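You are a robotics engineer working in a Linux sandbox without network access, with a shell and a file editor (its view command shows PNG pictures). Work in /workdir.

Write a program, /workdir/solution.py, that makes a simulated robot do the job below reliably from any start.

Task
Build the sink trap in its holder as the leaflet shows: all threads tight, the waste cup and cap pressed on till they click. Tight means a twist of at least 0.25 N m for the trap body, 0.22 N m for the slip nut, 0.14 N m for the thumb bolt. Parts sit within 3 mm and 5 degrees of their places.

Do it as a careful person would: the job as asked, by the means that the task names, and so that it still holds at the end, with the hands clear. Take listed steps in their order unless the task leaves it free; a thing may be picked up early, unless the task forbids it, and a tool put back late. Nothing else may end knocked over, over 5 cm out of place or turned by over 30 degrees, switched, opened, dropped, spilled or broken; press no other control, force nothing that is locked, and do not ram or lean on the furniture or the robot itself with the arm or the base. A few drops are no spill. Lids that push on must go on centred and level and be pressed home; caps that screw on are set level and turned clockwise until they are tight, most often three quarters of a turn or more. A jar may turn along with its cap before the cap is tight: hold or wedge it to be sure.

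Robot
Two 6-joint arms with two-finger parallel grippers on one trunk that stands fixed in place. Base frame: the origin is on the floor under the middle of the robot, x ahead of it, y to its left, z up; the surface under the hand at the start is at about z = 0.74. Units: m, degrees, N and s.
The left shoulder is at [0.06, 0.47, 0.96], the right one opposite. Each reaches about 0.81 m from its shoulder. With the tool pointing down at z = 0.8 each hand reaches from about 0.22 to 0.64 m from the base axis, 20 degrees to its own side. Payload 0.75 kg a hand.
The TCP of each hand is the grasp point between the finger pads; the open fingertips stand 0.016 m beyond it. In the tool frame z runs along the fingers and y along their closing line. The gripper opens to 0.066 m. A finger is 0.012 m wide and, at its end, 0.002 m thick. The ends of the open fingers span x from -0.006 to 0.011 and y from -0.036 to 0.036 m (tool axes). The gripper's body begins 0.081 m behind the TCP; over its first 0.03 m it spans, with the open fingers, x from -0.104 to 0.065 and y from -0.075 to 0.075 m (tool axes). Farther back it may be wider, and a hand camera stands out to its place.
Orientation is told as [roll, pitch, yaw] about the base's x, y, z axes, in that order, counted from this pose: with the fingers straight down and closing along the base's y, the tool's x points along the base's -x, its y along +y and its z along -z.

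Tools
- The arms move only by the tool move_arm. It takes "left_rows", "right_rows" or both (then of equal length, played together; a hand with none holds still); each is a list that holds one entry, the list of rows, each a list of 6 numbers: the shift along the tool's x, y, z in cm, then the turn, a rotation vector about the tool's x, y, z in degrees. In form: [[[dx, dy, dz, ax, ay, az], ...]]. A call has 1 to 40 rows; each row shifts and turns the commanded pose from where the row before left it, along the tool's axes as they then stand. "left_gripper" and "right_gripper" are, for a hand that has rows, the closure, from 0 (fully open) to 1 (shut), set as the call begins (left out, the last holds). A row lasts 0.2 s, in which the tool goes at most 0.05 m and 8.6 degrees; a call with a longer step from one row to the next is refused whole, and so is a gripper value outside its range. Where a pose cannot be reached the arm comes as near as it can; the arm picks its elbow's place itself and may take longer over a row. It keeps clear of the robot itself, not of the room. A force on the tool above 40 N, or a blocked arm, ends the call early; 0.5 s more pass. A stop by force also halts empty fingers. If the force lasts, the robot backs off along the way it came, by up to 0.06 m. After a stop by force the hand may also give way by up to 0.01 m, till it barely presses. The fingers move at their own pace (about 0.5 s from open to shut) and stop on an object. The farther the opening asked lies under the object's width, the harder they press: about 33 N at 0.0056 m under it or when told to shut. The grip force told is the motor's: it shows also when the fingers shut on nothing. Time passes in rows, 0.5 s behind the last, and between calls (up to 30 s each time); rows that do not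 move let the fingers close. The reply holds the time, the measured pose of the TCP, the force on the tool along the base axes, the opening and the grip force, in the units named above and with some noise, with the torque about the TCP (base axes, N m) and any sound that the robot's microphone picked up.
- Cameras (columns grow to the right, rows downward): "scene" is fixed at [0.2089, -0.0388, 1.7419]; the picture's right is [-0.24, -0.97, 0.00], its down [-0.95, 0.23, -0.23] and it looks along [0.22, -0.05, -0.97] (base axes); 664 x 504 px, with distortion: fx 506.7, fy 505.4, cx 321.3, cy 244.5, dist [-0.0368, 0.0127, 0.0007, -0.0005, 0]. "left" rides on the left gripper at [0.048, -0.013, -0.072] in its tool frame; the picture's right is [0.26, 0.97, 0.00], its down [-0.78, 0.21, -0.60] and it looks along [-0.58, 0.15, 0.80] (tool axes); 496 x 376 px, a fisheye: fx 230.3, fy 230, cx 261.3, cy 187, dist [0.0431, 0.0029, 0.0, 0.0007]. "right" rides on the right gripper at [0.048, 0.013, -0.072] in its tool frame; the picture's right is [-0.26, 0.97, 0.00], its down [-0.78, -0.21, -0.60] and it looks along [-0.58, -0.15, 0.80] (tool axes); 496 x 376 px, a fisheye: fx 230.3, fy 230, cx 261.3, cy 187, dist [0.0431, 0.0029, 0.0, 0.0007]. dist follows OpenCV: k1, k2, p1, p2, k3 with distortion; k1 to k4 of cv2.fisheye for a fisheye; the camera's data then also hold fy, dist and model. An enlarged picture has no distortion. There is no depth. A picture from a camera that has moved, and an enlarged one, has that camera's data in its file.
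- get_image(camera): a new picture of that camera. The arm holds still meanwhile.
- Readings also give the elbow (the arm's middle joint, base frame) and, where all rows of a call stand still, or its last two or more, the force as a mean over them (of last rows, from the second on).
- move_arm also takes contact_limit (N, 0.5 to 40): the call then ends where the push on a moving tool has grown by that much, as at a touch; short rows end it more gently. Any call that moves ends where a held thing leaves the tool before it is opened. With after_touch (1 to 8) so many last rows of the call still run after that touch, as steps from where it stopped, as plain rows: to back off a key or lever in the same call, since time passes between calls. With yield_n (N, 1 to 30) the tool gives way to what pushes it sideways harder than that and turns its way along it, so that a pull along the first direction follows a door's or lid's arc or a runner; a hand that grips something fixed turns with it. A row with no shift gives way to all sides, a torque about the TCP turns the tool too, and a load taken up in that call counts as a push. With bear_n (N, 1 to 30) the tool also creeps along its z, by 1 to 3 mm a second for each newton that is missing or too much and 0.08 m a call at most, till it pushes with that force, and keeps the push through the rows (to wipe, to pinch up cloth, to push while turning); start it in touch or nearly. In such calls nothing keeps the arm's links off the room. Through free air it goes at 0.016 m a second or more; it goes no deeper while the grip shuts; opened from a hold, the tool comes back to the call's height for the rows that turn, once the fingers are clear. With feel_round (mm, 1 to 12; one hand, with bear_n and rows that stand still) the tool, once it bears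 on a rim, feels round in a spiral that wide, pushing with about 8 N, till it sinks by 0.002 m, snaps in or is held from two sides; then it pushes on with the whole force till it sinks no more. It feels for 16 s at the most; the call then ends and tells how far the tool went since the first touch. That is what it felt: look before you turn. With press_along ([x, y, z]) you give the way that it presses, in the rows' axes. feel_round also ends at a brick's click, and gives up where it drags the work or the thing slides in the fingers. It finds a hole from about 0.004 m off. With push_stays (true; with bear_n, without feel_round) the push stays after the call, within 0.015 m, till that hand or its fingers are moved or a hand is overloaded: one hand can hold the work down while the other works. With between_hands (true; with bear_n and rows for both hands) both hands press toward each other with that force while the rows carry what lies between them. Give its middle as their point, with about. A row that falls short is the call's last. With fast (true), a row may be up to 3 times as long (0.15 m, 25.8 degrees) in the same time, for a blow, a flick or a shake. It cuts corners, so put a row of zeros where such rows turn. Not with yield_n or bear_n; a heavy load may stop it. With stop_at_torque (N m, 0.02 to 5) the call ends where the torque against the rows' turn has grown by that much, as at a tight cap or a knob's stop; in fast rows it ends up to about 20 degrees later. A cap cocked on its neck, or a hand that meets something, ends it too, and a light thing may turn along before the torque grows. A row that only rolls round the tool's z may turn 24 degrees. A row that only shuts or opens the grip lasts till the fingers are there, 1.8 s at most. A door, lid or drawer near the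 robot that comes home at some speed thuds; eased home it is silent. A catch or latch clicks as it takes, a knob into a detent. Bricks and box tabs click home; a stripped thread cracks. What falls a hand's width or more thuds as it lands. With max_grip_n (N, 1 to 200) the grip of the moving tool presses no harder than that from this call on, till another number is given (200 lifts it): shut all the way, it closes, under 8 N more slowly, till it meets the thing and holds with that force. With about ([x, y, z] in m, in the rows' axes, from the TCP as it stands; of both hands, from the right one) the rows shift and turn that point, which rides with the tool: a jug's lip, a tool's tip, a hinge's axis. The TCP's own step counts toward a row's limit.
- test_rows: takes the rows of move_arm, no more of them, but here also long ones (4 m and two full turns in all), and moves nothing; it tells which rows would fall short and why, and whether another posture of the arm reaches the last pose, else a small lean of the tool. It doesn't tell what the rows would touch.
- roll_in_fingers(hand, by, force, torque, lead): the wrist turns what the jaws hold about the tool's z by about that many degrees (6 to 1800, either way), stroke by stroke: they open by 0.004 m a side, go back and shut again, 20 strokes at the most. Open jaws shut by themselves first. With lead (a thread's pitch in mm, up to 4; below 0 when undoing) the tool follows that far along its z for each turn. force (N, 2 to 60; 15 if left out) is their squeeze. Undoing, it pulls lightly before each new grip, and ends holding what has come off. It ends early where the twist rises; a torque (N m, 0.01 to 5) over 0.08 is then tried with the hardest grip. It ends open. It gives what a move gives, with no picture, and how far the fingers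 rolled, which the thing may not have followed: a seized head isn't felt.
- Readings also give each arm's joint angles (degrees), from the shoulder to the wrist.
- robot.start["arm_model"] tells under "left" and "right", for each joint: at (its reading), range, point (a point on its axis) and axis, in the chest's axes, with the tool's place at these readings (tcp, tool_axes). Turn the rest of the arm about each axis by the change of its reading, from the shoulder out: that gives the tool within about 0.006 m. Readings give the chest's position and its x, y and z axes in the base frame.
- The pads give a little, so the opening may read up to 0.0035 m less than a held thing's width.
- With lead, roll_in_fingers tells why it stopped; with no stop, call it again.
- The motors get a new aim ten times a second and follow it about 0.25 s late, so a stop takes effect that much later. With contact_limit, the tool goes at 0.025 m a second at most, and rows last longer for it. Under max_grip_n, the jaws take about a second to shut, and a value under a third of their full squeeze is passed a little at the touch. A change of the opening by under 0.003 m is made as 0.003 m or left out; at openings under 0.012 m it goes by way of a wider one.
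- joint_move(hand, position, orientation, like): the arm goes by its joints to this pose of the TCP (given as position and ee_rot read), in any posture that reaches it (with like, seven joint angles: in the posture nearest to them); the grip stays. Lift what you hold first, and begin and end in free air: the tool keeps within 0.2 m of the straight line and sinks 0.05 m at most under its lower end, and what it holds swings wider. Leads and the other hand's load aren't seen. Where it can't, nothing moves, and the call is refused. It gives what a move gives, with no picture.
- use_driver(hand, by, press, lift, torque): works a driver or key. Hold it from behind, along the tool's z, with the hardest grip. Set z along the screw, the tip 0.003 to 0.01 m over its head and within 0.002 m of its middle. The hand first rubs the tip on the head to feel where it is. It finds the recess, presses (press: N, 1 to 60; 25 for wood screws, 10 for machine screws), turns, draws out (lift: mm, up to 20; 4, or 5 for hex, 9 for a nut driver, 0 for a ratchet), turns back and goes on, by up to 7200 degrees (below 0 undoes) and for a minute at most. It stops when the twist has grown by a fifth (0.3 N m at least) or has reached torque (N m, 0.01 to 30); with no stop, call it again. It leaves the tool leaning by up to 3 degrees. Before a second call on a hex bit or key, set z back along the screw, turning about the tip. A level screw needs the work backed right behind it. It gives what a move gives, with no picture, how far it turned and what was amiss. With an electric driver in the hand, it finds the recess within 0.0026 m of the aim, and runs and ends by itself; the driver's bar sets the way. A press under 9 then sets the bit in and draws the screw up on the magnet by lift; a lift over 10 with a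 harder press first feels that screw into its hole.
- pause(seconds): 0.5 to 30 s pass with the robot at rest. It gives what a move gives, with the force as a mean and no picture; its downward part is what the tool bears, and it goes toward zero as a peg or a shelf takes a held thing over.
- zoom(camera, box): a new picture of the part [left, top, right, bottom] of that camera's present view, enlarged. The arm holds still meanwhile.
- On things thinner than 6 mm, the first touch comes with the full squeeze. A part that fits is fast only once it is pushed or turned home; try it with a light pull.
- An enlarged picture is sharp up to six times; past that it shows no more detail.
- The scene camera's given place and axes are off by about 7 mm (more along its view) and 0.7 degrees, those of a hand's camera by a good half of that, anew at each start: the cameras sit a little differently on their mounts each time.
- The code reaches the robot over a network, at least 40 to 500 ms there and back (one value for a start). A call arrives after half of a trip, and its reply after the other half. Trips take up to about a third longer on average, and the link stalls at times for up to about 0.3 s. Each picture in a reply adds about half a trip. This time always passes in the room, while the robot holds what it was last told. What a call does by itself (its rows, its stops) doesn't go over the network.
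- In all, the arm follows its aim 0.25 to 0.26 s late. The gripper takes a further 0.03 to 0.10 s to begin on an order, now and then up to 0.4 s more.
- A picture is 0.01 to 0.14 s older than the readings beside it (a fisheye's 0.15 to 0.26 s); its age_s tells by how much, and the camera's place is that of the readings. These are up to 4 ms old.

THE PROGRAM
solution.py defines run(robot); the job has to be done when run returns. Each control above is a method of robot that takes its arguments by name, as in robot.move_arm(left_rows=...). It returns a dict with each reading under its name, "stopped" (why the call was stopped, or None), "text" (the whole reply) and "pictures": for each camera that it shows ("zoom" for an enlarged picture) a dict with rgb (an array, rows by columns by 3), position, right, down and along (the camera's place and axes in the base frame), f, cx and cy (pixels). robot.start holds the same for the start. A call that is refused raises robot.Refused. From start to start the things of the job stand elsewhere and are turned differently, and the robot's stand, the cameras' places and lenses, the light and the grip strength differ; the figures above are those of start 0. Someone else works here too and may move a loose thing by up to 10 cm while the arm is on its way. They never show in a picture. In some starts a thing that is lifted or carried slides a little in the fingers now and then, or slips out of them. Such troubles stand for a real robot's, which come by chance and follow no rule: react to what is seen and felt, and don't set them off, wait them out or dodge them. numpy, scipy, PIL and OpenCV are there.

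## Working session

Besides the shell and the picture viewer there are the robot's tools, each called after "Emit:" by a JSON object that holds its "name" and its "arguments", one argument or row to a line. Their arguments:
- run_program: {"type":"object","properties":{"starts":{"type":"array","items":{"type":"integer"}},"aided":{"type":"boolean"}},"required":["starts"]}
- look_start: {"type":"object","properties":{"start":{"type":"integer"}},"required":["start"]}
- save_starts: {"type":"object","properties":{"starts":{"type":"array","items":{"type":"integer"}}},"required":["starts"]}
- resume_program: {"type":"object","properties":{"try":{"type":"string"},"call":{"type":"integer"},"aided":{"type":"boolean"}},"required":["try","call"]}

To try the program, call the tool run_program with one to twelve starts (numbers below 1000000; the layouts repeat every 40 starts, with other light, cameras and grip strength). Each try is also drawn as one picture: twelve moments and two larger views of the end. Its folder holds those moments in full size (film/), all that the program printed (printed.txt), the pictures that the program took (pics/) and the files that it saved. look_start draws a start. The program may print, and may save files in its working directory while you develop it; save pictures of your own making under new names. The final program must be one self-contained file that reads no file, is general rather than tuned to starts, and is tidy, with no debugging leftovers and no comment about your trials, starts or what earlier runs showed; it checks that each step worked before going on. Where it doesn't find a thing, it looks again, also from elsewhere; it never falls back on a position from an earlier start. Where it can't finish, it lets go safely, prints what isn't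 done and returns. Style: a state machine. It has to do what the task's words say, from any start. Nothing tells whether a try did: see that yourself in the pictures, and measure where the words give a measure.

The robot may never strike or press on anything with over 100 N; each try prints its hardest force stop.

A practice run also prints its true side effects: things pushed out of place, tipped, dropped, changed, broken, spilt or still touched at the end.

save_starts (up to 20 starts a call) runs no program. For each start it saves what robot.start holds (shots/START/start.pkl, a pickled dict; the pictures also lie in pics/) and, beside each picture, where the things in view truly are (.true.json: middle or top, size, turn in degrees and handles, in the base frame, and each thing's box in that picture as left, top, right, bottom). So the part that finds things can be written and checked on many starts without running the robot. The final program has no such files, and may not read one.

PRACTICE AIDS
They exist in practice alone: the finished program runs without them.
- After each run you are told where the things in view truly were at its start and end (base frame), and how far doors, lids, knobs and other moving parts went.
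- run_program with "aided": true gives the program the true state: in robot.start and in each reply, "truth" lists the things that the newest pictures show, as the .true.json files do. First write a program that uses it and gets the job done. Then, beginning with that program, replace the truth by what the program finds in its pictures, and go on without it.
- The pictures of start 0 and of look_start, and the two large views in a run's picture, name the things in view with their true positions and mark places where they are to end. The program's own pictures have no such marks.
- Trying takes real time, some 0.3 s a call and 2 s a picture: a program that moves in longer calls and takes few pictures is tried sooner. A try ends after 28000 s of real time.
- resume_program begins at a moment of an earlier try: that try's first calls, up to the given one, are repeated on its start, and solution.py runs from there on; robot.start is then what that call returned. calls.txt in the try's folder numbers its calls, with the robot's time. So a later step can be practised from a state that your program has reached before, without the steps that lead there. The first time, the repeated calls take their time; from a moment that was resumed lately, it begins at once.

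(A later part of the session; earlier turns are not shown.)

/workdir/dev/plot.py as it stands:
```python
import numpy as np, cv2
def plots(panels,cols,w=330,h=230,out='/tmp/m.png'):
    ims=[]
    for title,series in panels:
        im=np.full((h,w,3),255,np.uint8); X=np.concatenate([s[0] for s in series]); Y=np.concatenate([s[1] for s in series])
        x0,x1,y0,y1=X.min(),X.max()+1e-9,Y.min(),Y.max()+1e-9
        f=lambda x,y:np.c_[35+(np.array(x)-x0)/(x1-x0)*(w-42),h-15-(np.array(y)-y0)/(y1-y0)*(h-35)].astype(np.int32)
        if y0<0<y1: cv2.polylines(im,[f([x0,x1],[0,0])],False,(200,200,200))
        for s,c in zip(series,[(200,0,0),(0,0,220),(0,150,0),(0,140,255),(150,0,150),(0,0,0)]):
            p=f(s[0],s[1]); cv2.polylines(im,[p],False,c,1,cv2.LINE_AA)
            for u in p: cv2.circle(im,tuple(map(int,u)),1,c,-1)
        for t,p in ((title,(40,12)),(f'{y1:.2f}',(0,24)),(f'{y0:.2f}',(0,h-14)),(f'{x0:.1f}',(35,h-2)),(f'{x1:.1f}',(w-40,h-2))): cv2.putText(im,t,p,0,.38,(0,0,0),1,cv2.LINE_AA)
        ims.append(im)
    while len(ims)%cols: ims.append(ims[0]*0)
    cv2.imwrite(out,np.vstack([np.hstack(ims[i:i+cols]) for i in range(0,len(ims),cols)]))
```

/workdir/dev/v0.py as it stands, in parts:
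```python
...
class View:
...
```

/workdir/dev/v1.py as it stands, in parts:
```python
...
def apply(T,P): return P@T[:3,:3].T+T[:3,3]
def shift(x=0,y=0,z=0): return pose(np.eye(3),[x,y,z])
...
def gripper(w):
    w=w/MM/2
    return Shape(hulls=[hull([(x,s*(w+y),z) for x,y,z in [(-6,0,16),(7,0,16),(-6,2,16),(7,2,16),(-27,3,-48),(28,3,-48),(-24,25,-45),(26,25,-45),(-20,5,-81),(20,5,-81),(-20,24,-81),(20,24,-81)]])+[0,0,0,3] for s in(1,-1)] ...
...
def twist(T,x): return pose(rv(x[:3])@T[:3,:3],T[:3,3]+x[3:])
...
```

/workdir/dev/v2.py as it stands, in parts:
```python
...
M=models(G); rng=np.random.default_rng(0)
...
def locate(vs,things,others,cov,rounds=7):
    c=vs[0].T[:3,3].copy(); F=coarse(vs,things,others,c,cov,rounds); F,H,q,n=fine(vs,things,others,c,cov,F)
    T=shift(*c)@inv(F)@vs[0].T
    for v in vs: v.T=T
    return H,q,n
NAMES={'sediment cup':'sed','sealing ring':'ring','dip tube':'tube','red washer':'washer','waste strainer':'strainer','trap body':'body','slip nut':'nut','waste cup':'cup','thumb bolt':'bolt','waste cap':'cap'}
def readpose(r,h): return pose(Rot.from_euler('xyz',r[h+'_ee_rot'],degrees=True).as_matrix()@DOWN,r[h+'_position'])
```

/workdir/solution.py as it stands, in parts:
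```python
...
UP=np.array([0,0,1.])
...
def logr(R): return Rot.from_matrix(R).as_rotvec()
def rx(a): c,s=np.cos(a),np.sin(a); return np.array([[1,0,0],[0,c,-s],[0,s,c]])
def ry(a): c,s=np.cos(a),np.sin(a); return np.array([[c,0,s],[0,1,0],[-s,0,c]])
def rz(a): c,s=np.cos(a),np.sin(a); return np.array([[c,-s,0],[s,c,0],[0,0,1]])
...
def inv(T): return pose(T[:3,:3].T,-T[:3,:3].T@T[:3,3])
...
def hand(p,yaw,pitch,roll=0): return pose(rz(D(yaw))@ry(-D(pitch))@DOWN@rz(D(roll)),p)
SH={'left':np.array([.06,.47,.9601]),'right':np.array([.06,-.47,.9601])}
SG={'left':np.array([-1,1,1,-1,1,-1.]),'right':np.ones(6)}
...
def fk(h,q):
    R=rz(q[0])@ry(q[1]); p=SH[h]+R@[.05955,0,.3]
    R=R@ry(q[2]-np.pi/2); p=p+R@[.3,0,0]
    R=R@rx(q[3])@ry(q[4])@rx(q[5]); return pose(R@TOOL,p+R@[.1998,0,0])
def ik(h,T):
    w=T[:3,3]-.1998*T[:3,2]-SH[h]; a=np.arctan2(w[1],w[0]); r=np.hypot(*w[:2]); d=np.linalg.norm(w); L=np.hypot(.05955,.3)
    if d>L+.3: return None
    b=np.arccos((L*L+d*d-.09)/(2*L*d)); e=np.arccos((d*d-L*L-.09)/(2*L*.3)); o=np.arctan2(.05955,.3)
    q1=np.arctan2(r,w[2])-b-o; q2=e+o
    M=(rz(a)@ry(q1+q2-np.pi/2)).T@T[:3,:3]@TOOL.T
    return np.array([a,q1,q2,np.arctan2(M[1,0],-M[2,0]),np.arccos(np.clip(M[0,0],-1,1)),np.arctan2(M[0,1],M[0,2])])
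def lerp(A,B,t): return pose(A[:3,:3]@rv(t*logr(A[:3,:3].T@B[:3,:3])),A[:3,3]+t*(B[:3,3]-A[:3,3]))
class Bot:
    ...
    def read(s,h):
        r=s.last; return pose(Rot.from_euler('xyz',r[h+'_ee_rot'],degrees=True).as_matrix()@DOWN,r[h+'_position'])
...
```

View /tmp/m.png

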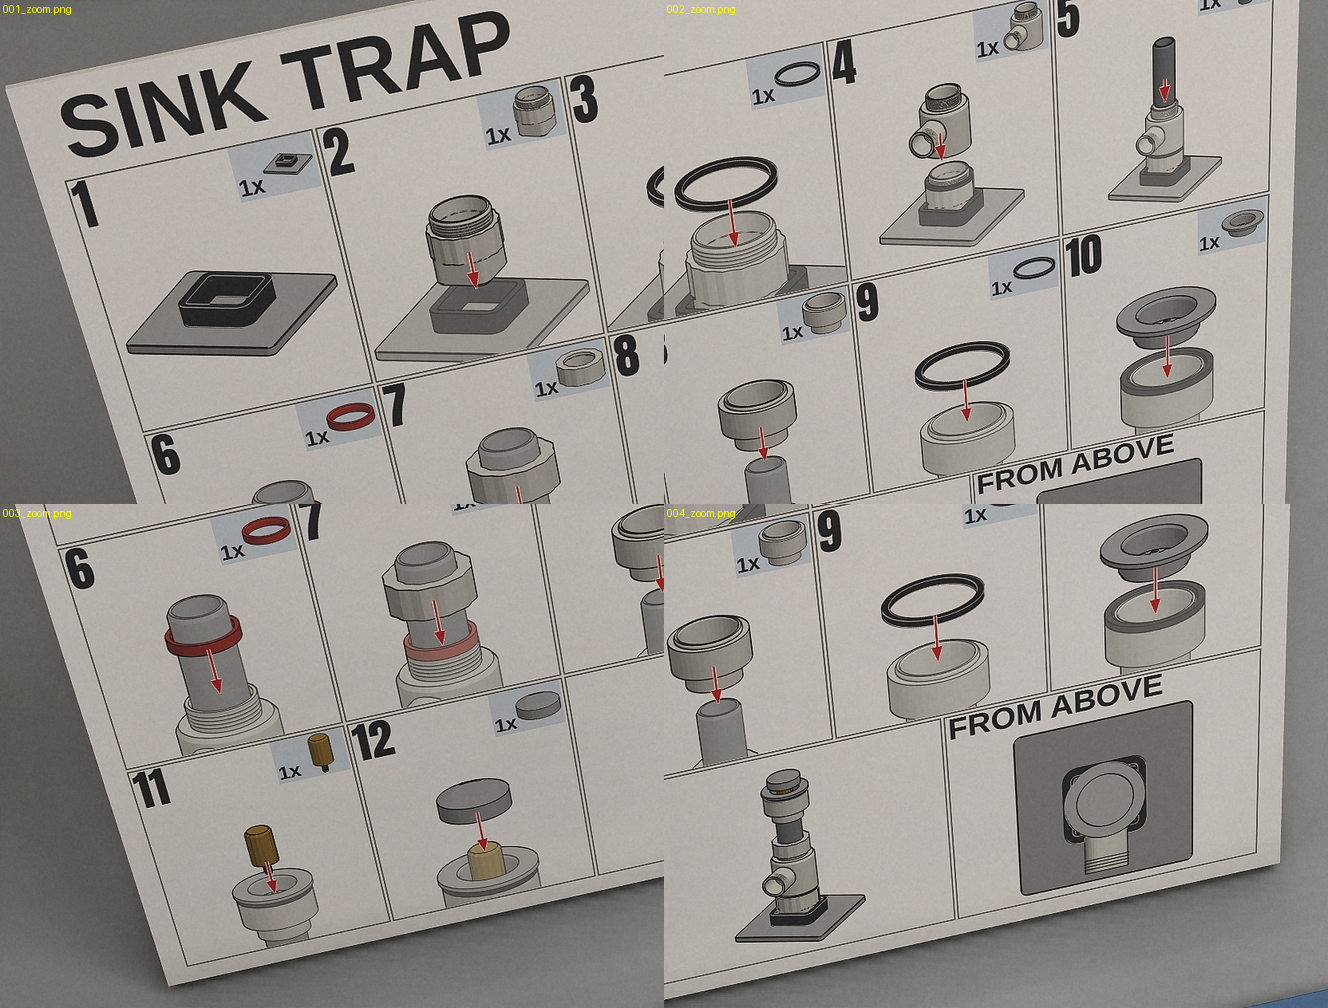

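```bash
cd /workdir; which black autopep8 yapf pyflakes flake8 ruff 2>/dev/null; python3 --version
cat > dev/arm.py <<'EOF'
from v2 import *
np.set_printoptions(precision=2,suppress=True,linewidth=200)
def chain(h,q):
    R0=rz(q[0]); R1=R0@ry(q[1]); p1=SH[h]; p2=p1+R1@[.06,0,.3]; R2=R1@ry(q[2]-np.pi/2); p4=p2+R2@[.3,0,0]; R3=R2@rx(q[3]); R4=R3@ry(q[4]); R5=R4@rx(q[5])
    ax=np.array([UP,R0[:,1],R0[:,1],R2[:,0],R3[:,1],R4[:,0]]); pt=np.array([p1,p1,p2,p4,p4,p4])
    ms=[(1,.79,p1+R1@[.02,0,.26]),(2,.32,p2+R2@[.105,0,0]),(3,.41,p2+R3@[.251,.007,0]),(4,.115,p4+R4@[.047,0,.011]),(5,.6,p4+R5@[.11,0,.015])]
    tau=np.array([sum(np.cross(c-pt[j],[0,0,-9.81*m])@ax[j] for k,m,c in ms if k>=j) for j in range(6)])
    return ax,pt,tau
def jacobian(h,q,c):
    ax,pt,_=chain(h,q); return np.vstack([ax.T,np.cross(ax,c-pt).T])
def wrap(a): return (a+np.pi)%(2*np.pi)-np.pi
def ikn(h,T,like):
    q=ik(h,T)
    if q is None: return None
    c=[q,q*[1,1,1,1,-1,1]+[0,0,0,np.pi,0,np.pi]]; c=[like+wrap(x-like) for x in c]
    return min(c,key=lambda x:np.abs(x-like).sum())
def diff(A,B): return np.r_[logr(A[:3,:3]@B[:3,:3].T),A[:3,3]-B[:3,3]]
def fmt(d): return f'{np.degrees(d[:3])}deg {d[3:]*1e3}mm'
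class World:
    def __init__(s,robot,state=None):
        s.r=robot; s.last=robot.start; s.log=[]; s.n=0; s.truth=robot.start.get('truth'); s.marks={}
        if state: s.__dict__.update(state)
        else: s.arms={h:Arm(s,h) for h in SH}; s.things={}
        for a in s.arms.values(): a.w=s
    def call(s,name,tag='',**k):
        r=getattr(s.r,name)(**k); s.n+=1
        if 'left_position' in r: s.last=r
        if 'truth' in r: s.truth=r['truth']
        s.log.append(dict(n=s.n,name=name,tag=tag,k=k,r={a:b for a,b in r.items() if a!='pictures'},u={h:a.u.copy() for h,a in s.arms.items()},q={h:a.q for h,a in s.arms.items()}))
        return r
    def mark(s,name):
        for a in s.arms.values(): a.w=None
        pickle.dump({k:v for k,v in s.__dict__.items() if k not in('r','log','last','truth')},open(f'mark_{name}.pkl','wb'))
        for a in s.arms.values(): a.w=s
        print('MARK',name,s.n,s.last['clock'])
    def tr(s,name):
        return [(t['centre'],t['yaw'],t['tilt']) for t in s.truth if NAMES.get(t['name'],t['name'])==name]
    def save(s): pickle.dump(s.log,open('log.pkl','wb'))
class Arm:
    def __init__(s,w,h):
        s.w=w; s.h=h; s.u=s.q.copy(); s.cmd=readpose(w.last,h)
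        s.L=D(np.array([[0,0,.12],[.65,-.165,1.0],[-.05,0,.35],[.1,0,.25],[-.07,0,.22],[0,0,.25]]))
        s.LP=np.array([np.diag(D([a,b,c])**2) for a,b,c in [(.1,0,.05),(.5,.08,.3),(.3,.06,.15),(.3,.3,.15),(.2,.2,.1),(.2,0,.15)]])
        s.x=np.zeros(12); s.P=np.diag(np.r_[D([1.,1.5,2,3,2.5,2.5]),D([.4]*3),[.0015]*3])**2; s.seen=s.cmd
        s.mount=inv(s.cmd)@View(w.r.start['pictures'][h]).told; s.held=None
    @property
    def q(s):
        r=s.w.last; j=D(np.delete(r[s.h+'_joint angles'],2))*SG[s.h]; q=ikn(s.h,readpose(r,s.h),j)
        return j if q is None else j+np.clip(q-j,-D(.06),D(.06))
    @property
    def width(s): return s.w.last[s.h+'_width']
    @property
    def F(s): return np.array(s.w.last[s.h+'_ft_force'])
    @property
    def Tq(s): return np.array(s.w.last[s.h+'_ft_torque'])
    def true(s,q): return twist(fk(s.h,q+s.x[:6]),s.x[6:])
    @property
    def T(s): return s.true(s.q)
    def solve(s,T,like=None):
        q=ikn(s.h,twist(T,-s.x[6:]),(s.q if like is None else like)+s.x[:6]); assert q is not None,'unreachable'
        return q-s.x[:6]
    def feat(s,q,d): return np.c_[np.ones(6),chain(s.h,q)[2],d]
    def lag(s,q,d): return (s.feat(q,d)*s.L).sum(1)
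    def send(s,us,tag='',grip=None,**k):
        rows=[]; path=[]
        for u in us:
            n=1
            while 1:
                qs=[s.u+(u-s.u)*(i+1)/n for i in range(n)]; Ts=[s.cmd]+[fk(s.h,x) for x in qs]; ds=[inv(A)@B for A,B in zip(Ts,Ts[1:])]
                rs=[np.r_[d[:3,3]*100,np.degrees(logr(d[:3,:3]))] for d in ds]
                if all(np.linalg.norm(r[:3])<4.8 and np.linalg.norm(r[3:])<8.4 for r in rs): break
                n+=1
            rows+=[[float(x) for x in r.round(5)] for r in rs]; s.u=u.copy(); s.cmd=Ts[-1]
        if grip is not None: k[s.h+'_gripper']=float(grip)
        for i in range(0,len(rows),40):
            r=s.w.call('move_arm',tag,**{s.h+'_rows':[rows[i:i+40]]},**k)
            if r['stopped']: print('STOPPED',r['stopped']); s.u=s.q; s.cmd=fk(s.h,s.u); break
        return r
    def learn(s,f,y,use):
        for j in np.flatnonzero(use):
            P=s.LP[j]; K=P@f[j]/(f[j]@P@f[j]+D(.07)**2); s.L[j]+=K*(y[j]-f[j]@s.L[j]); s.LP[j]=P-np.outer(K,f[j]@P)
    def follow(s,qs,hold=2,learn=True,relax=True,extra=0,**k):
        q0=p=s.q; us=[]; d=np.zeros(6); run=np.zeros(6)
        for q in qs:
            e=q-p; nd=np.clip(e/D(.05),-1,1); run=np.where(e*run>0,run+e,e); d=nd; p=q
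            us.append(q+s.lag(q,d)+extra)
        top=us[-1]; us+=[top]*hold+([p+s.lag(p,0*d)+extra] if relax else [])
        r=s.send(us,**k); s.LP[:,0,0]+=D(.02)**2+(.004*np.abs(p-q0))**2
        if learn and not r['stopped']:
            q=s.q; s.learn(s.feat(p,d),top-q,(np.abs(d)==1)&(((q-q0)*d>D(.03))|(np.abs(run)>D(1))|(np.abs(p-q)>D(.1))))
        return r
    def joint(s,T,like=None,**k):
        a,b=s.q,s.solve(T,like); n=int(np.ceil(np.abs(b-a).max()/D(5)))+1; t=(1-np.cos(np.pi*np.arange(1,n+3)/(n+2)))/2
        return s.follow([a+(b-a)*x for x in t],**k)
    def line(s,T,step=.008,ang=3,**k):
        A=s.T; d=diff(T,A); n=int(max(1,np.ceil(np.linalg.norm(d[3:])/step),np.ceil(np.linalg.norm(d[:3])/D(ang)))); qs=[s.q]
        for i in range(n): qs.append(s.solve(lerp(A,T,(i+1)/n),qs[-1]))
        return s.follow(qs[1:],**k)
    def settle(s,T,tol=.0006,n=6,say=False,**k):
        for i in range(n+1):
            d=diff(s.T,T)
            if say: print('  ',i,fmt(d),np.degrees(s.q-s.solve(T)))
            if i==n or np.linalg.norm(d[3:])<tol and np.linalg.norm(d[:3])<tol*12: break
            s.line(T,**k)
        return d
    def grip(s,width,force=None,rows=3):
        k={} if force is None else dict(max_grip_n=force)
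        return s.send([s.u]*rows,'grip',grip=np.clip(1-width/.066,0,1),**k)
    def shot(s,box=(70,0,450,260),tag=''):
        v=View(s.w.call('zoom',tag,camera=s.h,box=[float(x) for x in box])['pictures']['zoom']); v.T=s.T@s.mount; v.n=s.w.n; v.width=s.width
        return v
    def own(s):
        T=s.T; return [(gripper(s.width),T)]+([(M[s.held[0]],T@s.held[1])] if s.held else [])
    def localise(s,vs,things,others=()):
        T=s.T; d=diff(T,s.seen); m=min(1,np.linalg.norm(d[3:])/.25+np.linalg.norm(d[:3])/1.5); s.seen=T
        s.P[6:,6:]+=np.diag(np.r_[D([.4]*3),[.0015]*3]**2)*(m+.05)
        c=(T@s.mount)[:3,3]; r=c-T[:3,3]; E=np.eye(6); E[3:,:3]=np.cross(np.eye(3),r).T
        J=np.c_[jacobian(s.h,s.q+s.x[:6],c),E]; S=J@s.P@J.T; C0=T@s.mount; best=None
        for tr in range(4):
            for v in vs: v.T=C0
            H,q,n=locate(vs,things,list(others)+s.own(),S*(1+tr))
            if best is None or q>best[1]: best=(H,q,n,vs[0].T)
            if q>.74: break
        H,q,n,C=best; d=diff(C,C0)
        if q>.55:
            s.x+=s.P@J.T@np.linalg.solve(S,d); s.P-=s.P@J.T@H@np.linalg.solve(np.eye(6)+S@H,J@s.P); s.P=(s.P+s.P.T)/2
            s.x[6:]+=diff(C@inv(s.mount),s.T)
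        for v in vs: v.T=s.T@s.mount
        print(f'loc {s.h} #{vs[0].n} q={q:.2f} n={n}',fmt(d)); return q
EOF
cat > build.py <<'EOF'
import sys,re
out=''
for f in ['k0','v0','v1','v2','arm']+sys.argv[1:]:
    out+=re.sub(r'^from (k0|v0|v1|v2|arm|ops) import \*\n','',open(f'/workdir/dev/{f}.py').read(),flags=re.M)+'\n'
open('/workdir/solution.py','w').write(out)
EOF
cat > dev/x5.py <<'EOF'
def run(robot):
    w=World(robot)
    try:
        for h,sg in (('left',1),('right',-1)):
            a=w.arms[h]; a.joint(hand([.45,.5*sg,.9],0,10))
            for wd in (.066,.04,.02,0):
                a.grip(wd,rows=5); v=a.shot((60,60,460,376)); pickle.dump((v.rgb,v.f,v.c,a.mount,a.width),open(f'fing_{h}_{wd}.pkl','wb'))
            a.grip(.066)
            g=np.random.default_rng(1); errs=[]
            for i in range(8):
                T=hand([.5+g.uniform(-.05,.05),sg*(.2+g.uniform(-.1,.1)),.97+g.uniform(0,.04)],-sg*35+g.uniform(-20,20),30); a.joint(T)
                for T2 in (T,shift(0,0,-.02)@T):
                    e=[]
                    for k in range(4): 
                        if k or T2 is not T: a.line(T2,tag='fine')
                        e.append(diff(a.T,T2))
                    print(h,i,np.linalg.norm(np.array(e)[:,3:],axis=1)*1e3,np.degrees(np.linalg.norm(np.array(e)[:,:3],axis=1)),np.degrees(a.q-a.solve(T2)))
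            print(np.degrees(a.L).T); a.joint(hand([.45,.5*sg,1.0],0,10))
    finally: w.save()
EOF
python3 build.py x5
```

```text
Python 3.13.15
```

Emit:
{"name": "run_program", "arguments": {
  "starts": [0,4,8,13]
}}

```text
start 0: the program ran to its end; ended at 253 s after 150 calls; force stops 0; side effects: none; picture: runs/010_start0/film.png
truly, at the start (base frame, m): sediment cup middle [0.553, 0.01, 0.776], turned -90.0 degrees; sealing ring middle [0.458, 0.01, 0.757], turned -90.0 degrees; dip tube middle [0.344, -0.081, 0.795], turned 86.0 degrees; red washer middle [0.345, -0.011, 0.751], turned -49.0 degrees; sealing ring middle [0.458, -0.24, 0.757], turned -90.0 degrees; waste strainer middle [0.533, -0.368, 0.756], turned 129.0 degrees; trap body middle [0.526, 0.102, 0.776], turned 51.0 degrees; slip nut middle [0.34, -0.161, 0.758], turned 0.0 degrees; waste cup middle [0.553, -0.24, 0.768], turned -90.0 degrees; thumb bolt middle [0.318, 0.16, 0.75], turned 129.0 degrees; waste cap middle [0.363, -0.291, 0.755], turned 10.0 degrees; blue work board middle [0.468, -0.115, 0.751], turned -90.0 degrees; trap holder middle [0.503, -0.115, 0.762], turned -90.0 degrees
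truly, at the end (base frame, m): sediment cup middle [0.553, 0.01, 0.776], turned -90.0 degrees; sealing ring middle [0.458, 0.01, 0.757], turned -90.0 degrees; dip tube middle [0.344, -0.081, 0.795], turned 86.0 degrees; red washer middle [0.345, -0.011, 0.751], turned -49.0 degrees; sealing ring middle [0.458, -0.24, 0.757], turned -90.0 degrees; waste strainer middle [0.533, -0.368, 0.756], turned 129.0 degrees; trap body middle [0.526, 0.102, 0.776], turned 51.0 degrees; slip nut middle [0.34, -0.161, 0.758], turned 0.0 degrees; waste cup middle [0.553, -0.24, 0.768], turned -90.0 degrees; thumb bolt middle [0.318, 0.16, 0.75], turned 129.0 degrees; waste cap middle [0.363, -0.291, 0.755], turned 10.0 degrees
.08  0.06 -0.02 -0.03]
left 3 [0.28 0.52 1.56 1.24] [0.23 0.46 0.17 0.31] [ 0.04  0.07  0.11 -0.13 -0.06  0.45]
left 4 [2.81 1.37 0.21 1.1 ] [0.47 0.2  0.2  0.42] [-0.05 -0.02  0.07 -0.29 -0.1  -0.18]
left 4 [1.04 1.34 0.55 1.12] [0.18 0.23 0.11 0.35] [-0.1   0.09 -0.06 -0.03  0.08 -0.38]
left 5 [1.55 0.96 0.73 0.88] [0.31 0.29 0.27 0.23] [-0.01 -0.04 -0.1   0.02  0.35 -0.06]
left 5 [1.22 0.78 0.06 1.88] [0.43 0.23 0.14 0.58] [-0.04  0.01  0.06 -0.5  -0.23 -0.11]
left 6 [2.99 2.38 0.75 1.7 ] [0.72 0.58 0.33 0.53] [ 0.06 -0.01 -0.01  0.36  0.32  0.15]
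left 6 [0.73 1.05 1.37 1.27] [0.26 0.1  0.62 0.15] [ 0.13  0.02  0.05 -0.03  0.08  0.06]
left 7 [1.09 0.4  0.38 1.74] [0.19 0.09 0.31 0.34] [ 0.09  0.06 -0.08  0.42  0.02 -0.23]
left 7 [0.89 0.7  1.36 0.88] [0.07 0.32 0.49 0.18] [ 0.03 -0.02  0.09  0.18 -0.06  0.01]
[[-0.33 -0.17 -0.41  1.02 -0.01 -1.05]
 [ 0.   -0.01 -0.01  1.14 -0.15  0.  ]
 [ 0.12  1.03  0.38  0.49  0.12 -0.15]]
right 0 [3.52 4.3  1.13 1.93] [0.76 0.58 0.12 0.35] [ 0.02 -0.2  -0.    0.04 -0.14 -0.07]
right 0 [0.67 0.59 0.55 0.78] [0.15 0.21 0.06 0.27] [ 0.06  0.03  0.01  0.06  0.04 -0.25]
right 1 [1.79 3.87 1.9  1.69] [0.27 0.35 0.29 0.39] [ 0.03  0.18 -0.06  0.17  0.19 -0.29]
right 1 [1.38 1.36 1.73 2.2 ] [0.13 0.12 0.42 0.48] [ 0.01  0.12  0.06  0.33  0.18 -0.43]
right 2 [3.84 1.15 1.09 0.92] [0.03 0.3  0.23 0.23] [ 0.1  -0.06 -0.05 -0.25  0.06  0.06]
right 2 [2.38 1.01 1.09 2.2 ] [0.1  0.09 0.31 0.51] [ 0.08  0.03 -0.2   0.16 -0.14 -0.41]
right 3 [3.49 0.51 0.5  0.49] [0.45 0.09 0.41 0.34] [-0.02  0.02 -0.06  0.25  0.17 -0.48]
right 3 [2.62 0.22 0.44 1.56] [0.24 0.23 0.13 0.14] [-0.06 -0.04 -0.2   0.13  0.13 -0.2 ]
right 4 [1.01 0.84 1.37 1.16] [0.36 0.2  0.35 0.2 ] [-0.04 -0.01  0.11  0.03  0.08  0.04]
right 4 [1.61 1.51 1.27 1.87] [0.32 0.33 0.24 0.43] [-0.04 -0.03  0.12  0.2   0.3  -0.3 ]
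right 5 [1.05 2.74 1.48 2.91] [0.2  0.31 0.26 0.23] [-0.11  0.09  0.33 -0.03 -0.37  0.02]
right 5 [2.12 1.93 1.82 1.29] [0.39 0.19 0.4  0.24] [-0.02 -0.13 -0.   -0.03  0.03 -0.18]
right 6 [2.48 1.07 2.57 1.23] [0.09 0.31 0.44 0.23] [ 0.01 -0.02 -0.16  0.03  0.08  0.2 ]
right 6 [0.99 0.3  0.17 0.2 ] [0.34 0.09 0.09 0.08] [-0.01 -0.01  0.03  0.1  -0.06 -0.03]
right 7 [1.77 2.46 0.84 1.17] [0.37 0.38 0.29 0.16] [ 0.11 -0.12  0.25  0.05 -0.23  0.12]
right 7 [1.62 1.12 0.41 0.9 ] [0.25 0.08 0.27 0.29] [-0.08 -0.03  0.    0.08  0.24  0.07]
[[-0.23  0.29  0.    0.21 -0.27 -0.34]
 [ 0.   -0.1  -0.02  0.48  0.3   0.  ]
 [ 0.11  0.99  0.38  0.03  0.16 -0.04]]

start 4: the program ran to its end; ended at 272 s after 150 calls; force stops 0; side effects: none; picture: runs/010_start4/film.png
truly, at the start (base frame, m): sediment cup middle [0.553, 0.11, 0.776], turned -90.0 degrees; sealing ring middle [0.458, 0.11, 0.757], turned -90.0 degrees; dip tube middle [0.338, 0.184, 0.795], turned -66.0 degrees; red washer middle [0.377, 0.082, 0.751], turned 8.0 degrees; sealing ring middle [0.458, -0.14, 0.757], turned -90.0 degrees; waste strainer middle [0.554, -0.291, 0.754], turned 92.0 degrees; trap body middle [0.538, 0.205, 0.782], turned -90.0 degrees; slip nut middle [0.324, -0.06, 0.757], turned -32.0 degrees; waste cup middle [0.553, -0.14, 0.768], turned -90.0 degrees; thumb bolt middle [0.402, -0.028, 0.758], turned 80.0 degrees; waste cap middle [0.372, -0.243, 0.755], turned -166.0 degrees; blue work board middle [0.468, -0.015, 0.751], turned -90.0 degrees; trap holder middle [0.503, -0.015, 0.762], turned -90.0 degrees
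truly, at the end (base frame, m): sediment cup middle [0.553, 0.11, 0.776], turned -90.0 degrees; sealing ring middle [0.458, 0.11, 0.757], turned -90.0 degrees; dip tube middle [0.338, 0.184, 0.795], turned -66.0 degrees; red washer middle [0.377, 0.082, 0.751], turned 8.0 degrees; sealing ring middle [0.458, -0.14, 0.757], turned -90.0 degrees; waste strainer middle [0.554, -0.291, 0.754], turned 92.0 degrees; trap body middle [0.538, 0.205, 0.782], turned -90.0 degrees; slip nut middle [0.324, -0.06, 0.757], turned -32.0 degrees; waste cup middle [0.553, -0.14, 0.768], turned -90.0 degrees; thumb bolt middle [0.402, -0.028, 0.758], turned 80.0 degrees; waste cap middle [0.372, -0.243, 0.755], turned -166.0 degrees
.12  0.07  0.1  -0.3 ]
left 3 [0.85 0.38 0.59 0.64] [0.35 0.06 0.15 0.09] [ 0.05 -0.02  0.06  0.07 -0.05  0.03]
left 4 [1.53 1.56 1.91 0.58] [0.45 0.14 0.31 0.3 ] [-0.12 -0.06 -0.03  0.39  0.02 -0.18]
left 4 [2.91 1.26 0.79 1.12] [0.4  0.26 0.13 0.27] [ 0.17 -0.05  0.02 -0.22 -0.02  0.06]
left 5 [1.57 0.98 2.4  1.03] [0.28 0.12 0.38 0.26] [-0.21  0.02  0.06  0.42  0.05 -0.53]
left 5 [1.6  1.66 0.45 1.26] [0.18 0.31 0.28 0.26] [-0.04 -0.07  0.19  0.25  0.1  -0.21]
left 6 [1.84 0.65 1.02 1.36] [0.25 0.12 0.1  0.18] [ 0.13  0.01 -0.12  0.1   0.25  0.1 ]
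left 6 [1.9  1.48 1.67 3.38] [0.1  0.32 0.37 0.59] [ 0.03 -0.07  0.36  0.22  0.24  0.09]
left 7 [1.38 2.06 0.77 1.3 ] [0.32 0.37 0.21 0.3 ] [ 0.15 -0.04 -0.05  0.12  0.2   0.3 ]
left 7 [4.38 1.   1.56 2.21] [0.42 0.23 0.25 0.49] [-0.07  0.23 -0.01  0.03  0.24 -0.15]
[[-0.4   0.64 -0.7   0.7  -0.23 -0.95]
 [ 0.   -0.18  0.03  1.17  0.09  0.  ]
 [ 0.09  1.04  0.47  0.33  0.13  0.03]]
right 0 [3.28 1.16 1.2  1.58] [1.06 0.31 0.32 0.27] [ 0.01 -0.1  -0.15 -0.29  0.05  0.14]
right 0 [0.85 2.51 2.56 2.02] [0.41 0.28 0.31 0.24] [ 0.1  -0.08  0.33 -0.14 -0.11  0.23]
right 1 [1.49 1.49 1.65 1.01] [0.37 0.34 0.12 0.15] [ 0.11 -0.07 -0.   -0.05  0.07  0.28]
right 1 [1.57 1.42 1.34 2.05] [0.29 0.24 0.51 0.25] [ 0.07  0.23 -0.34  0.02 -0.09 -0.09]
right 2 [3.   2.83 1.13 0.81] [0.42 0.18 0.12 0.23] [ 0.08  0.13 -0.3  -0.23  0.18  0.02]
right 2 [2.86 1.78 1.6  1.06] [0.29 0.18 0.25 0.11] [ 0.    0.15 -0.12  0.06 -0.13 -0.01]
right 3 [1.61 1.9  2.65 4.24] [0.54 0.33 0.27 0.51] [-0.02  0.24  0.37  0.41 -0.19 -0.18]
right 3 [2.   4.27 1.98 1.73] [0.21 0.52 0.35 0.27] [-0.07 -0.08 -0.1  -0.14 -0.07  0.01]
right 4 [1.56 4.04 1.56 3.01] [0.19 0.66 0.36 0.3 ] [ 0.2  -0.26 -0.09 -0.21  0.09  0.28]
right 4 [1.15 0.97 0.76 2.01] [0.35 0.3  0.26 0.13] [-0.11 -0.2  -0.05  0.04  0.33 -0.2 ]
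right 5 [1.45 1.37 1.71 0.54] [0.24 0.22 0.31 0.1 ] [ 0.   -0.02  0.13 -0.04 -0.17 -0.07]
right 5 [1.81 0.87 1.41 2.21] [0.45 0.48 0.26 0.28] [ 0.09 -0.04 -0.31 -0.35  0.09  0.32]
right 6 [2.21 0.74 1.26 1.77] [0.24 0.35 0.28 0.45] [-0.02 -0.09  0.18  0.43  0.18 -0.5 ]
right 6 [0.7  1.2  0.78 0.65] [0.37 0.33 0.22 0.13] [-0.02 -0.03 -0.03 -0.04 -0.04 -0.05]
right 7 [1.37 2.08 1.37 1.11] [0.67 0.36 0.43 0.32] [-0.07  0.11  0.04  0.47 -0.14 -0.55]
right 7 [2.13 0.48 0.65 1.43] [0.28 0.21 0.32 0.2 ] [-0.08 -0.15 -0.   -0.04 -0.03 -0.08]
[[ 0.24  0.68 -0.22 -0.94 -0.12  0.71]
 [ 0.   -0.19  0.01  0.22  0.07  0.  ]
 [ 0.16  1.03  0.5   0.2   0.24  0.09]]

start 8: the program ran to its end; ended at 256 s after 150 calls; force stops 0; side effects: none; picture: runs/010_start8/film.png
truly, at the start (base frame, m): sediment cup middle [0.503, 0.16, 0.776], turned -90.0 degrees; sealing ring middle [0.408, 0.16, 0.757], turned -90.0 degrees; dip tube middle [0.391, 0.297, 0.795], turned -128.0 degrees; red washer middle [0.271, -0.004, 0.749], turned 70.0 degrees; sealing ring middle [0.408, -0.09, 0.757], turned -90.0 degrees; waste strainer middle [0.519, -0.192, 0.756], turned 16.0 degrees; trap body middle [0.488, 0.255, 0.782], turned -90.0 degrees; slip nut middle [0.291, 0.082, 0.758], turned 24.0 degrees; waste cup middle [0.503, -0.09, 0.768], turned -90.0 degrees; thumb bolt middle [0.286, -0.09, 0.758], turned -141.0 degrees; waste cap middle [0.303, -0.185, 0.755], turned 167.0 degrees; blue work board middle [0.418, 0.035, 0.751], turned -90.0 degrees; trap holder middle [0.453, 0.035, 0.762], turned -90.0 degrees
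truly, at the end (base frame, m): sediment cup middle [0.503, 0.16, 0.776], turned -90.0 degrees; sealing ring middle [0.408, 0.16, 0.757], turned -90.0 degrees; dip tube middle [0.391, 0.297, 0.795], turned -128.0 degrees; red washer middle [0.271, -0.004, 0.749], turned 70.0 degrees; sealing ring middle [0.408, -0.09, 0.757], turned -90.0 degrees; waste strainer middle [0.519, -0.192, 0.756], turned 16.0 degrees; trap body middle [0.488, 0.255, 0.782], turned -90.0 degrees; slip nut middle [0.291, 0.082, 0.758], turned 24.0 degrees; waste cup middle [0.503, -0.09, 0.768], turned -90.0 degrees; thumb bolt middle [0.286, -0.09, 0.758], turned -141.0 degrees; waste cap middle [0.303, -0.185, 0.755], turned 167.0 degrees
.04  0.38  0.08 -0.34]
left 3 [1.18 0.78 0.66 0.85] [0.29 0.24 0.31 0.22] [ 0.01  0.01  0.08 -0.25  0.02  0.35]
left 4 [1.33 0.55 0.48 0.5 ] [0.36 0.17 0.27 0.26] [-0.03 -0.07  0.02  0.07 -0.02  0.17]
left 4 [1.3  1.86 0.47 1.07] [0.29 0.42 0.26 0.28] [-0.1  -0.03  0.01 -0.07  0.08  0.22]
left 5 [0.55 0.94 2.18 1.2 ] [0.17 0.13 0.27 0.37] [-0.07  0.01 -0.06  0.02 -0.15  0.23]
left 5 [1.4  0.52 0.75 1.5 ] [0.2  0.15 0.23 0.19] [-0.1   0.09 -0.07 -0.14 -0.03 -0.11]
left 6 [3.5  2.33 0.65 0.97] [0.41 0.24 0.3  0.28] [ 0.01  0.06  0.    0.12  0.11 -0.25]
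left 6 [0.92 1.92 1.38 1.01] [0.3  0.44 0.08 0.08] [-0.11  0.06 -0.04  0.01 -0.02 -0.03]
left 7 [1.26 1.32 1.03 0.94] [0.34 0.2  0.38 0.11] [ 0.07 -0.04  0.12  0.02  0.02 -0.  ]
left 7 [1.02 1.11 0.51 0.8 ] [0.19 0.3  0.08 0.28] [ 0.05 -0.06 -0.    0.08 -0.05  0.22]
[[-0.15 -0.09 -0.11  0.68 -0.31 -0.5 ]
 [ 0.   -0.06 -0.02  0.26  0.01  0.  ]
 [ 0.09  1.04  0.37  0.18  0.17  0.01]]
right 0 [3.58 1.36 2.75 1.86] [1.65 0.18 0.6  0.25] [-0.03 -0.05 -0.26  0.01  0.26 -0.16]
right 0 [1.91 0.7  0.85 0.66] [0.24 0.18 0.16 0.21] [ 0.02  0.02 -0.06 -0.17 -0.11  0.27]
right 1 [4.51 2.1  0.76 0.47] [0.63 0.37 0.19 0.12] [-0.    0.01 -0.04  0.08 -0.07 -0.  ]
right 1 [2.63 1.08 1.06 1.29] [0.55 0.13 0.14 0.27] [ 0.03 -0.04 -0.04  0.34 -0.02 -0.17]
right 2 [1.41 0.78 1.59 0.84] [0.3  0.3  0.35 0.33] [ 0.02 -0.01 -0.05 -0.29 -0.04 -0.04]
right 2 [1.31 0.97 1.9  1.38] [0.13 0.16 0.33 0.31] [ 0.03 -0.04  0.1   0.06  0.25 -0.07]
right 3 [2.6  1.83 1.57 2.38] [0.5  0.48 0.43 0.45] [-0.04  0.24  0.02 -0.03  0.13 -0.27]
right 3 [0.41 0.45 0.55 0.41] [0.11 0.19 0.22 0.09] [-0.07  0.02  0.04  0.18 -0.04 -0.16]
right 4 [0.83 1.43 0.89 0.63] [0.17 0.12 0.26 0.23] [ 0.05 -0.08  0.1  -0.36  0.02  0.39]
right 4 [1.23 0.93 0.59 0.71] [0.45 0.36 0.28 0.18] [ 0.06 -0.01 -0.    0.   -0.09  0.2 ]
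right 5 [2.26 1.14 1.5  0.51] [0.54 0.48 0.2  0.15] [-0.06 -0.01 -0.07  0.17  0.13 -0.08]
right 5 [1.96 0.51 0.33 0.28] [0.1  0.19 0.15 0.18] [-0.03  0.   -0.06  0.1   0.13 -0.23]
right 6 [1.31 1.24 0.86 0.84] [0.47 0.22 0.36 0.35] [-0.1  -0.01 -0.03  0.3  -0.16 -0.05]
right 6 [0.55 1.32 0.51 0.69] [0.34 0.28 0.23 0.23] [ 0.07 -0.   -0.05 -0.12  0.25  0.04]
right 7 [2.62 1.45 1.14 1.08] [0.59 0.31 0.23 0.1 ] [-0.15  0.02  0.04  0.05 -0.04 -0.08]
right 7 [1.29 2.3  2.33 0.42] [0.27 0.46 0.34 0.23] [-0.   -0.05  0.02 -0.05 -0.06  0.24]
[[ 0.33  0.28  0.15 -1.4  -0.23  1.  ]
 [ 0.   -0.1  -0.03  0.12  0.08  0.  ]
 [ 0.15  1.07  0.26  0.04  0.17  0.06]]

start 13: the program ran to its end; ended at 262 s after 150 calls; force stops 0; side effects: none; picture: runs/010_start13/film.png
truly, at the start (base frame, m): sediment cup middle [0.547, 0.134, 0.776], turned 94.0 degrees; sealing ring middle [0.458, 0.11, 0.757], turned -90.0 degrees; dip tube middle [0.367, -0.139, 0.795], turned 180.0 degrees; red washer middle [0.343, 0.133, 0.751], turned -50.0 degrees; sealing ring middle [0.458, -0.14, 0.757], turned -90.0 degrees; waste strainer middle [0.573, -0.291, 0.753], turned -103.0 degrees; trap body middle [0.56, 0.252, 0.776], turned 91.0 degrees; slip nut middle [0.312, -0.036, 0.755], turned -16.0 degrees; waste cup middle [0.564, -0.144, 0.768], turned 100.0 degrees; thumb bolt middle [0.326, -0.226, 0.759], turned 159.0 degrees; waste cap middle [0.39, -0.019, 0.755], turned -60.0 degrees; blue work board middle [0.468, -0.015, 0.751], turned -90.0 degrees; trap holder middle [0.503, -0.015, 0.762], turned -90.0 degrees; sink trap leaflet middle [0.724, -0.078, 0.873], turned -91.0 degrees
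truly, at the end (base frame, m): sediment cup middle [0.547, 0.134, 0.776], turned 94.0 degrees; sealing ring middle [0.458, 0.11, 0.757], turned -90.0 degrees; dip tube middle [0.367, -0.139, 0.795], turned 180.0 degrees; red washer middle [0.343, 0.133, 0.751], turned -50.0 degrees; sealing ring middle [0.458, -0.14, 0.757], turned -90.0 degrees; waste strainer middle [0.573, -0.291, 0.753], turned -103.0 degrees; trap body middle [0.56, 0.252, 0.776], turned 91.0 degrees; slip nut middle [0.312, -0.036, 0.755], turned -16.0 degrees; waste cup middle [0.564, -0.144, 0.768], turned 100.0 degrees; thumb bolt middle [0.326, -0.226, 0.759], turned 159.0 degrees; waste cap middle [0.39, -0.019, 0.755], turned -60.0 degrees
.01  0.02  0.16 -0.21]
left 3 [0.87 1.32 1.35 1.72] [0.26 0.21 0.42 0.4 ] [ 0.05 -0.17 -0.01 -0.34 -0.06  0.53]
left 4 [1.85 0.8  1.21 0.91] [0.52 0.44 0.31 0.28] [-0.03 -0.03 -0.   -0.02 -0.21  0.14]
left 4 [1.32 0.8  0.49 0.62] [0.34 0.3  0.28 0.21] [-0.02 -0.02 -0.01  0.21 -0.11 -0.28]
left 5 [1.86 1.02 1.2  0.77] [0.21 0.3  0.21 0.18] [-0.07  0.04  0.09  0.16 -0.25 -0.27]
left 5 [0.69 1.34 0.45 0.9 ] [0.41 0.4  0.03 0.22] [-0.04 -0.05  0.06 -0.14  0.07 -0.11]
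left 6 [2.88 1.87 1.59 1.36] [0.26 0.3  0.36 0.13] [ 0.17  0.06 -0.02 -0.09  0.11  0.28]
left 6 [0.36 0.77 0.47 0.86] [0.43 0.21 0.18 0.27] [ 0.   -0.01 -0.04 -0.12 -0.12 -0.11]
left 7 [0.45 1.72 0.82 1.04] [0.23 0.28 0.33 0.27] [ 0.05  0.01 -0.09  0.32  0.14 -0.07]
left 7 [0.39 1.27 1.18 0.59] [0.25 0.17 0.21 0.17] [ 0.06 -0.03 -0.04 -0.12  0.04 -0.02]
[[-0.11  0.46 -0.21  0.54 -0.07 -0.47]
 [ 0.   -0.1  -0.03  0.57 -0.17  0.  ]
 [ 0.1   1.11  0.39  0.27  0.1  -0.1 ]]
right 0 [2.54 3.35 0.9  0.75] [1.8  0.62 0.17 0.13] [ 0.06 -0.    0.04 -0.05  0.06  0.05]
right 0 [0.53 0.83 0.76 0.78] [0.32 0.18 0.18 0.1 ] [ 0.07 -0.05  0.06  0.06 -0.01 -0.06]
right 1 [2.13 1.54 1.21 0.85] [0.46 0.37 0.25 0.11] [-0.05 -0.12  0.06 -0.01 -0.05 -0.  ]
right 1 [1.43 0.72 0.67 1.36] [0.29 0.35 0.43 0.25] [ 0.06 -0.01  0.13  0.02  0.08 -0.09]
right 2 [1.35 1.59 2.95 2.07] [0.21 0.12 0.35 0.36] [-0.13 -0.04 -0.2  -0.1   0.46 -0.3 ]
right 2 [2.37 0.6  2.46 0.4 ] [0.12 0.26 0.55 0.27] [-0.04  0.03 -0.15  0.23  0.3  -0.08]
right 3 [0.83 1.53 0.6  0.68] [0.4  0.41 0.15 0.2 ] [-0.05 -0.09  0.12  0.05  0.01 -0.28]
right 3 [1.11 0.73 0.55 0.41] [0.22 0.25 0.24 0.32] [-0.03 -0.03  0.    0.02 -0.07  0.26]
right 4 [1.09 0.74 1.04 0.73] [0.12 0.3  0.34 0.27] [ 0.01 -0.13  0.11 -0.12  0.02 -0.17]
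right 4 [0.78 0.83 1.14 2.23] [0.22 0.24 0.4  0.3 ] [-0.    0.24  0.02 -0.24  0.    0.3 ]
right 5 [0.58 1.95 1.14 0.49] [0.3  0.38 0.29 0.18] [ 0.   -0.05  0.03  0.09  0.05 -0.2 ]
right 5 [2.58 1.34 1.19 1.72] [0.32 0.24 0.1  0.31] [-0.05  0.02  0.12 -0.05  0.18 -0.06]
right 6 [2.19 1.94 1.29 0.28] [0.64 0.36 0.18 0.31] [ 0.01  0.08 -0.14 -0.13  0.16  0.38]
right 6 [1.66 0.88 0.86 0.9 ] [0.25 0.11 0.12 0.13] [ 0.06 -0.07  0.03  0.05 -0.06  0.09]
right 7 [1.37 0.78 0.37 0.96] [0.32 0.2  0.1  0.21] [ 0.05 -0.05  0.04  0.22 -0.11 -0.09]
right 7 [0.97 0.71 0.24 1.17] [0.39 0.34 0.4  0.29] [ 0.04 -0.07  0.12  0.4  -0.16 -0.28]
[[ 0.31  0.1   0.08 -1.11 -0.18  0.88]
 [ 0.   -0.12  0.02  0.12  0.16  0.  ]
 [ 0.17  1.07  0.42  0.14  0.23  0.05]]
```

```bash
cd /workdir/dev; cat > t9.py <<'EOF'
from arm import *
from plot import plots
L=pickle.load(open('../runs/009_start0/log.pkl','rb')); h='right'
Q=np.array([ik(h,readpose(e['last'],h)) for e in L[2:]]); U=np.array([ik(h,e['cmd'][h]) for e in L[2:]]); n=np.arange(len(Q))
print([(i,e['tag']) for i,e in enumerate(L[2:]) if e['tag']!=L[i+1]['tag']])
P=[(f'009 u-q j{j}',[(n,np.degrees(U-Q)[:,j])]) for j in range(6)]
L=pickle.load(open('../runs/010_start4/log.pkl','rb')); L=[e for e in L if e['tag']=='fine' and 'right_rows' in e['k']]
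Q=np.array([e['q'][h] for e in L]); U=np.array([e['u'][h] for e in L]); n=np.arange(len(Q))
P+=[(f'010 u-q j{j}',[(n,np.degrees(U-Q)[:,j])]) for j in range(6)]
plots(P,3,440,230)
print(L[5]['r']['text'])
EOF
python3 t9.py
```

```text
[(1, 'zero'), (13, 'tiny'), (25, '.2'), (50, '1'), (70, '1x5'), (90, '1+still'), (110, '4'), (126, 'roll')]
clock: 163.4
left_position: [0.4513, 0.5007, 1.0017]
left_ee_rot: [-0.4, -10.5, 0.3]
left_ft_force: [0.3, 0.2, -0.3]
left_ft_torque: [0.01, 0.01, 0.01]
left_width: 0.0659
left_grip_force: 0.0
left_joint angles: [-5.1, 0.6, 0.0, 101.3, 1.4, 67.8, -5.3]
left_elbow: [0.1219, 0.476, 1.2591]
right_position: [0.4996, -0.2905, 0.9538]
right_ee_rot: [0.0, -29.7, 53.0]
right_ft_force: [1.5, 0.5, -1.2]
right_ft_torque: [-0.03, 0.05, 0.02]
right_width: 0.0659
right_grip_force: 0.0
right_joint angles: [14.8, 11.1, 0.0, 101.5, 25.2, 46.0, -52.5]
right_elbow: [0.1719, -0.4399, 1.2428]
right joints allow a turn about the tool's z of: [220.0, -120.0]
chest position: [-0.0, -0.0, 0.96]
chest axes: [[1.0, 0.0, 0.0], [0.0, 1.0, 0.0], [0.0, 0.0, 1.0]]
```

View /tmp/m.png

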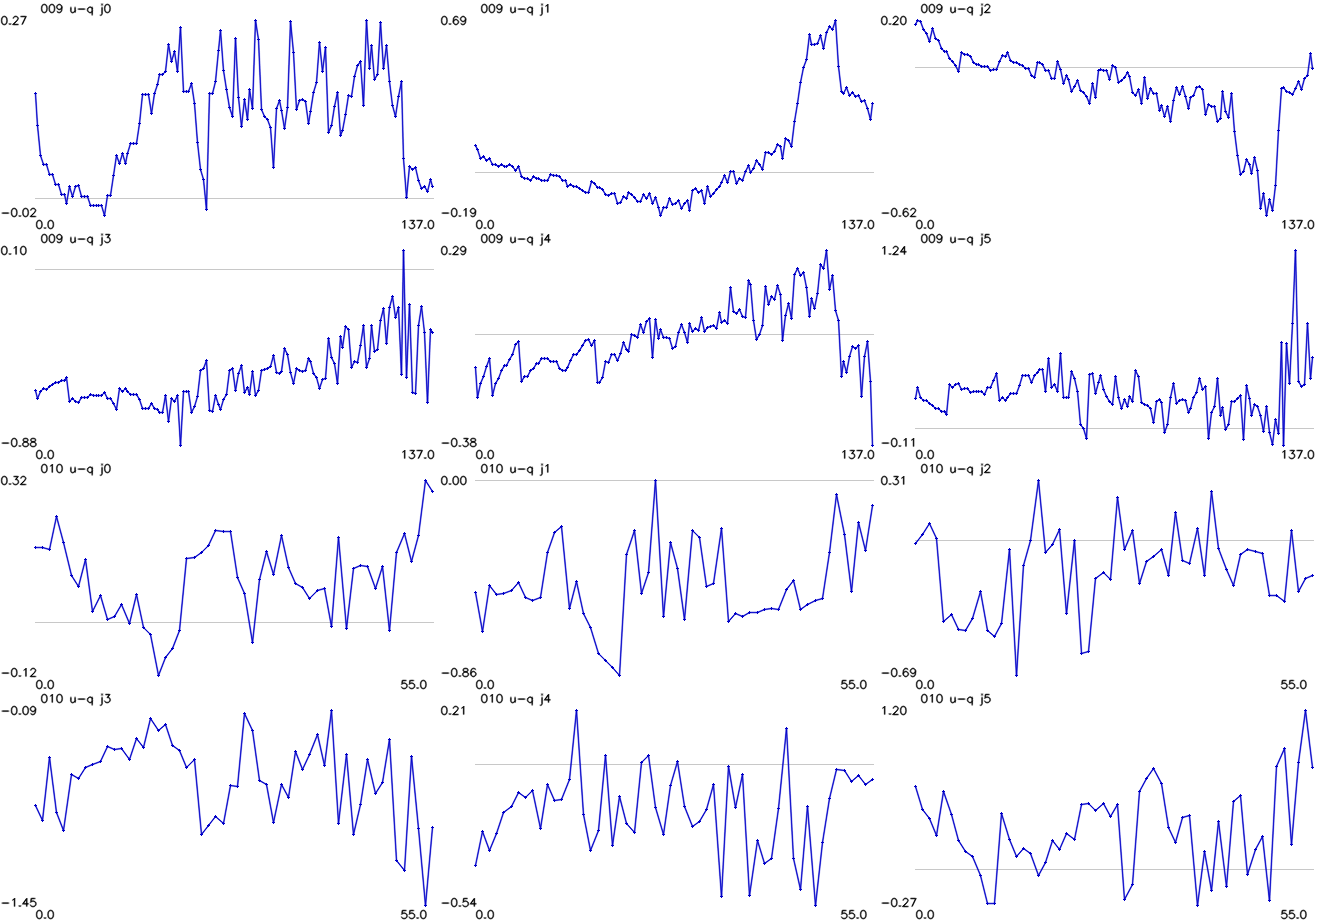

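```bash
cd /workdir/dev; cat > t10.py <<'EOF'
from arm import *
ims=[]
for h in SH:
    row=[]
    for wd in (.066,.04,.02,0):
        rgb,f,c,mount,w=pickle.load(open(f'../runs/010_start0/fing_{h}_{wd}.pkl','rb')); print(h,rgb.shape,f,c,w,mount[:3,3]*1e3)
        im=(255*(rgb/255.)**.6).astype(np.uint8)
        for s in (1,-1):
            for x in(-6,0,11):
                p=apply(inv(mount),np.array([x*MM,s*w/2,.016])); u=c+f*p[:2]/p[2]; cv2.circle(im,tuple(int(round(k)) for k in u),1,(255,0,0) if x==0 else (0,255,0),-1)
        row.append(im)
    ims.append(np.hstack(row))
cv2.imwrite('/tmp/m.png',np.vstack(ims)[...,::-1])
EOF
python3 t10.py
```

```text
left (496, 496, 3) 115.6 [247.8 247.8] 0.0659 [ 48.73 -12.22 -71.73]
left (496, 496, 3) 115.6 [247.8 247.8] 0.04 [ 48.73 -12.22 -71.73]
left (496, 496, 3) 115.6 [247.8 247.8] 0.02 [ 48.73 -12.22 -71.73]
left (496, 496, 3) 115.6 [247.8 247.8] 0.0 [ 48.73 -12.22 -71.73]
right (496, 496, 3) 115.6 [247.8 247.8] 0.0659 [ 49.24  12.82 -73.44]
right (496, 496, 3) 115.6 [247.8 247.8] 0.04 [ 49.24  12.82 -73.44]
right (496, 496, 3) 115.6 [247.8 247.8] 0.02 [ 49.24  12.82 -73.44]
right (496, 496, 3) 115.6 [247.8 247.8] 0.0 [ 49.24  12.82 -73.44]
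```

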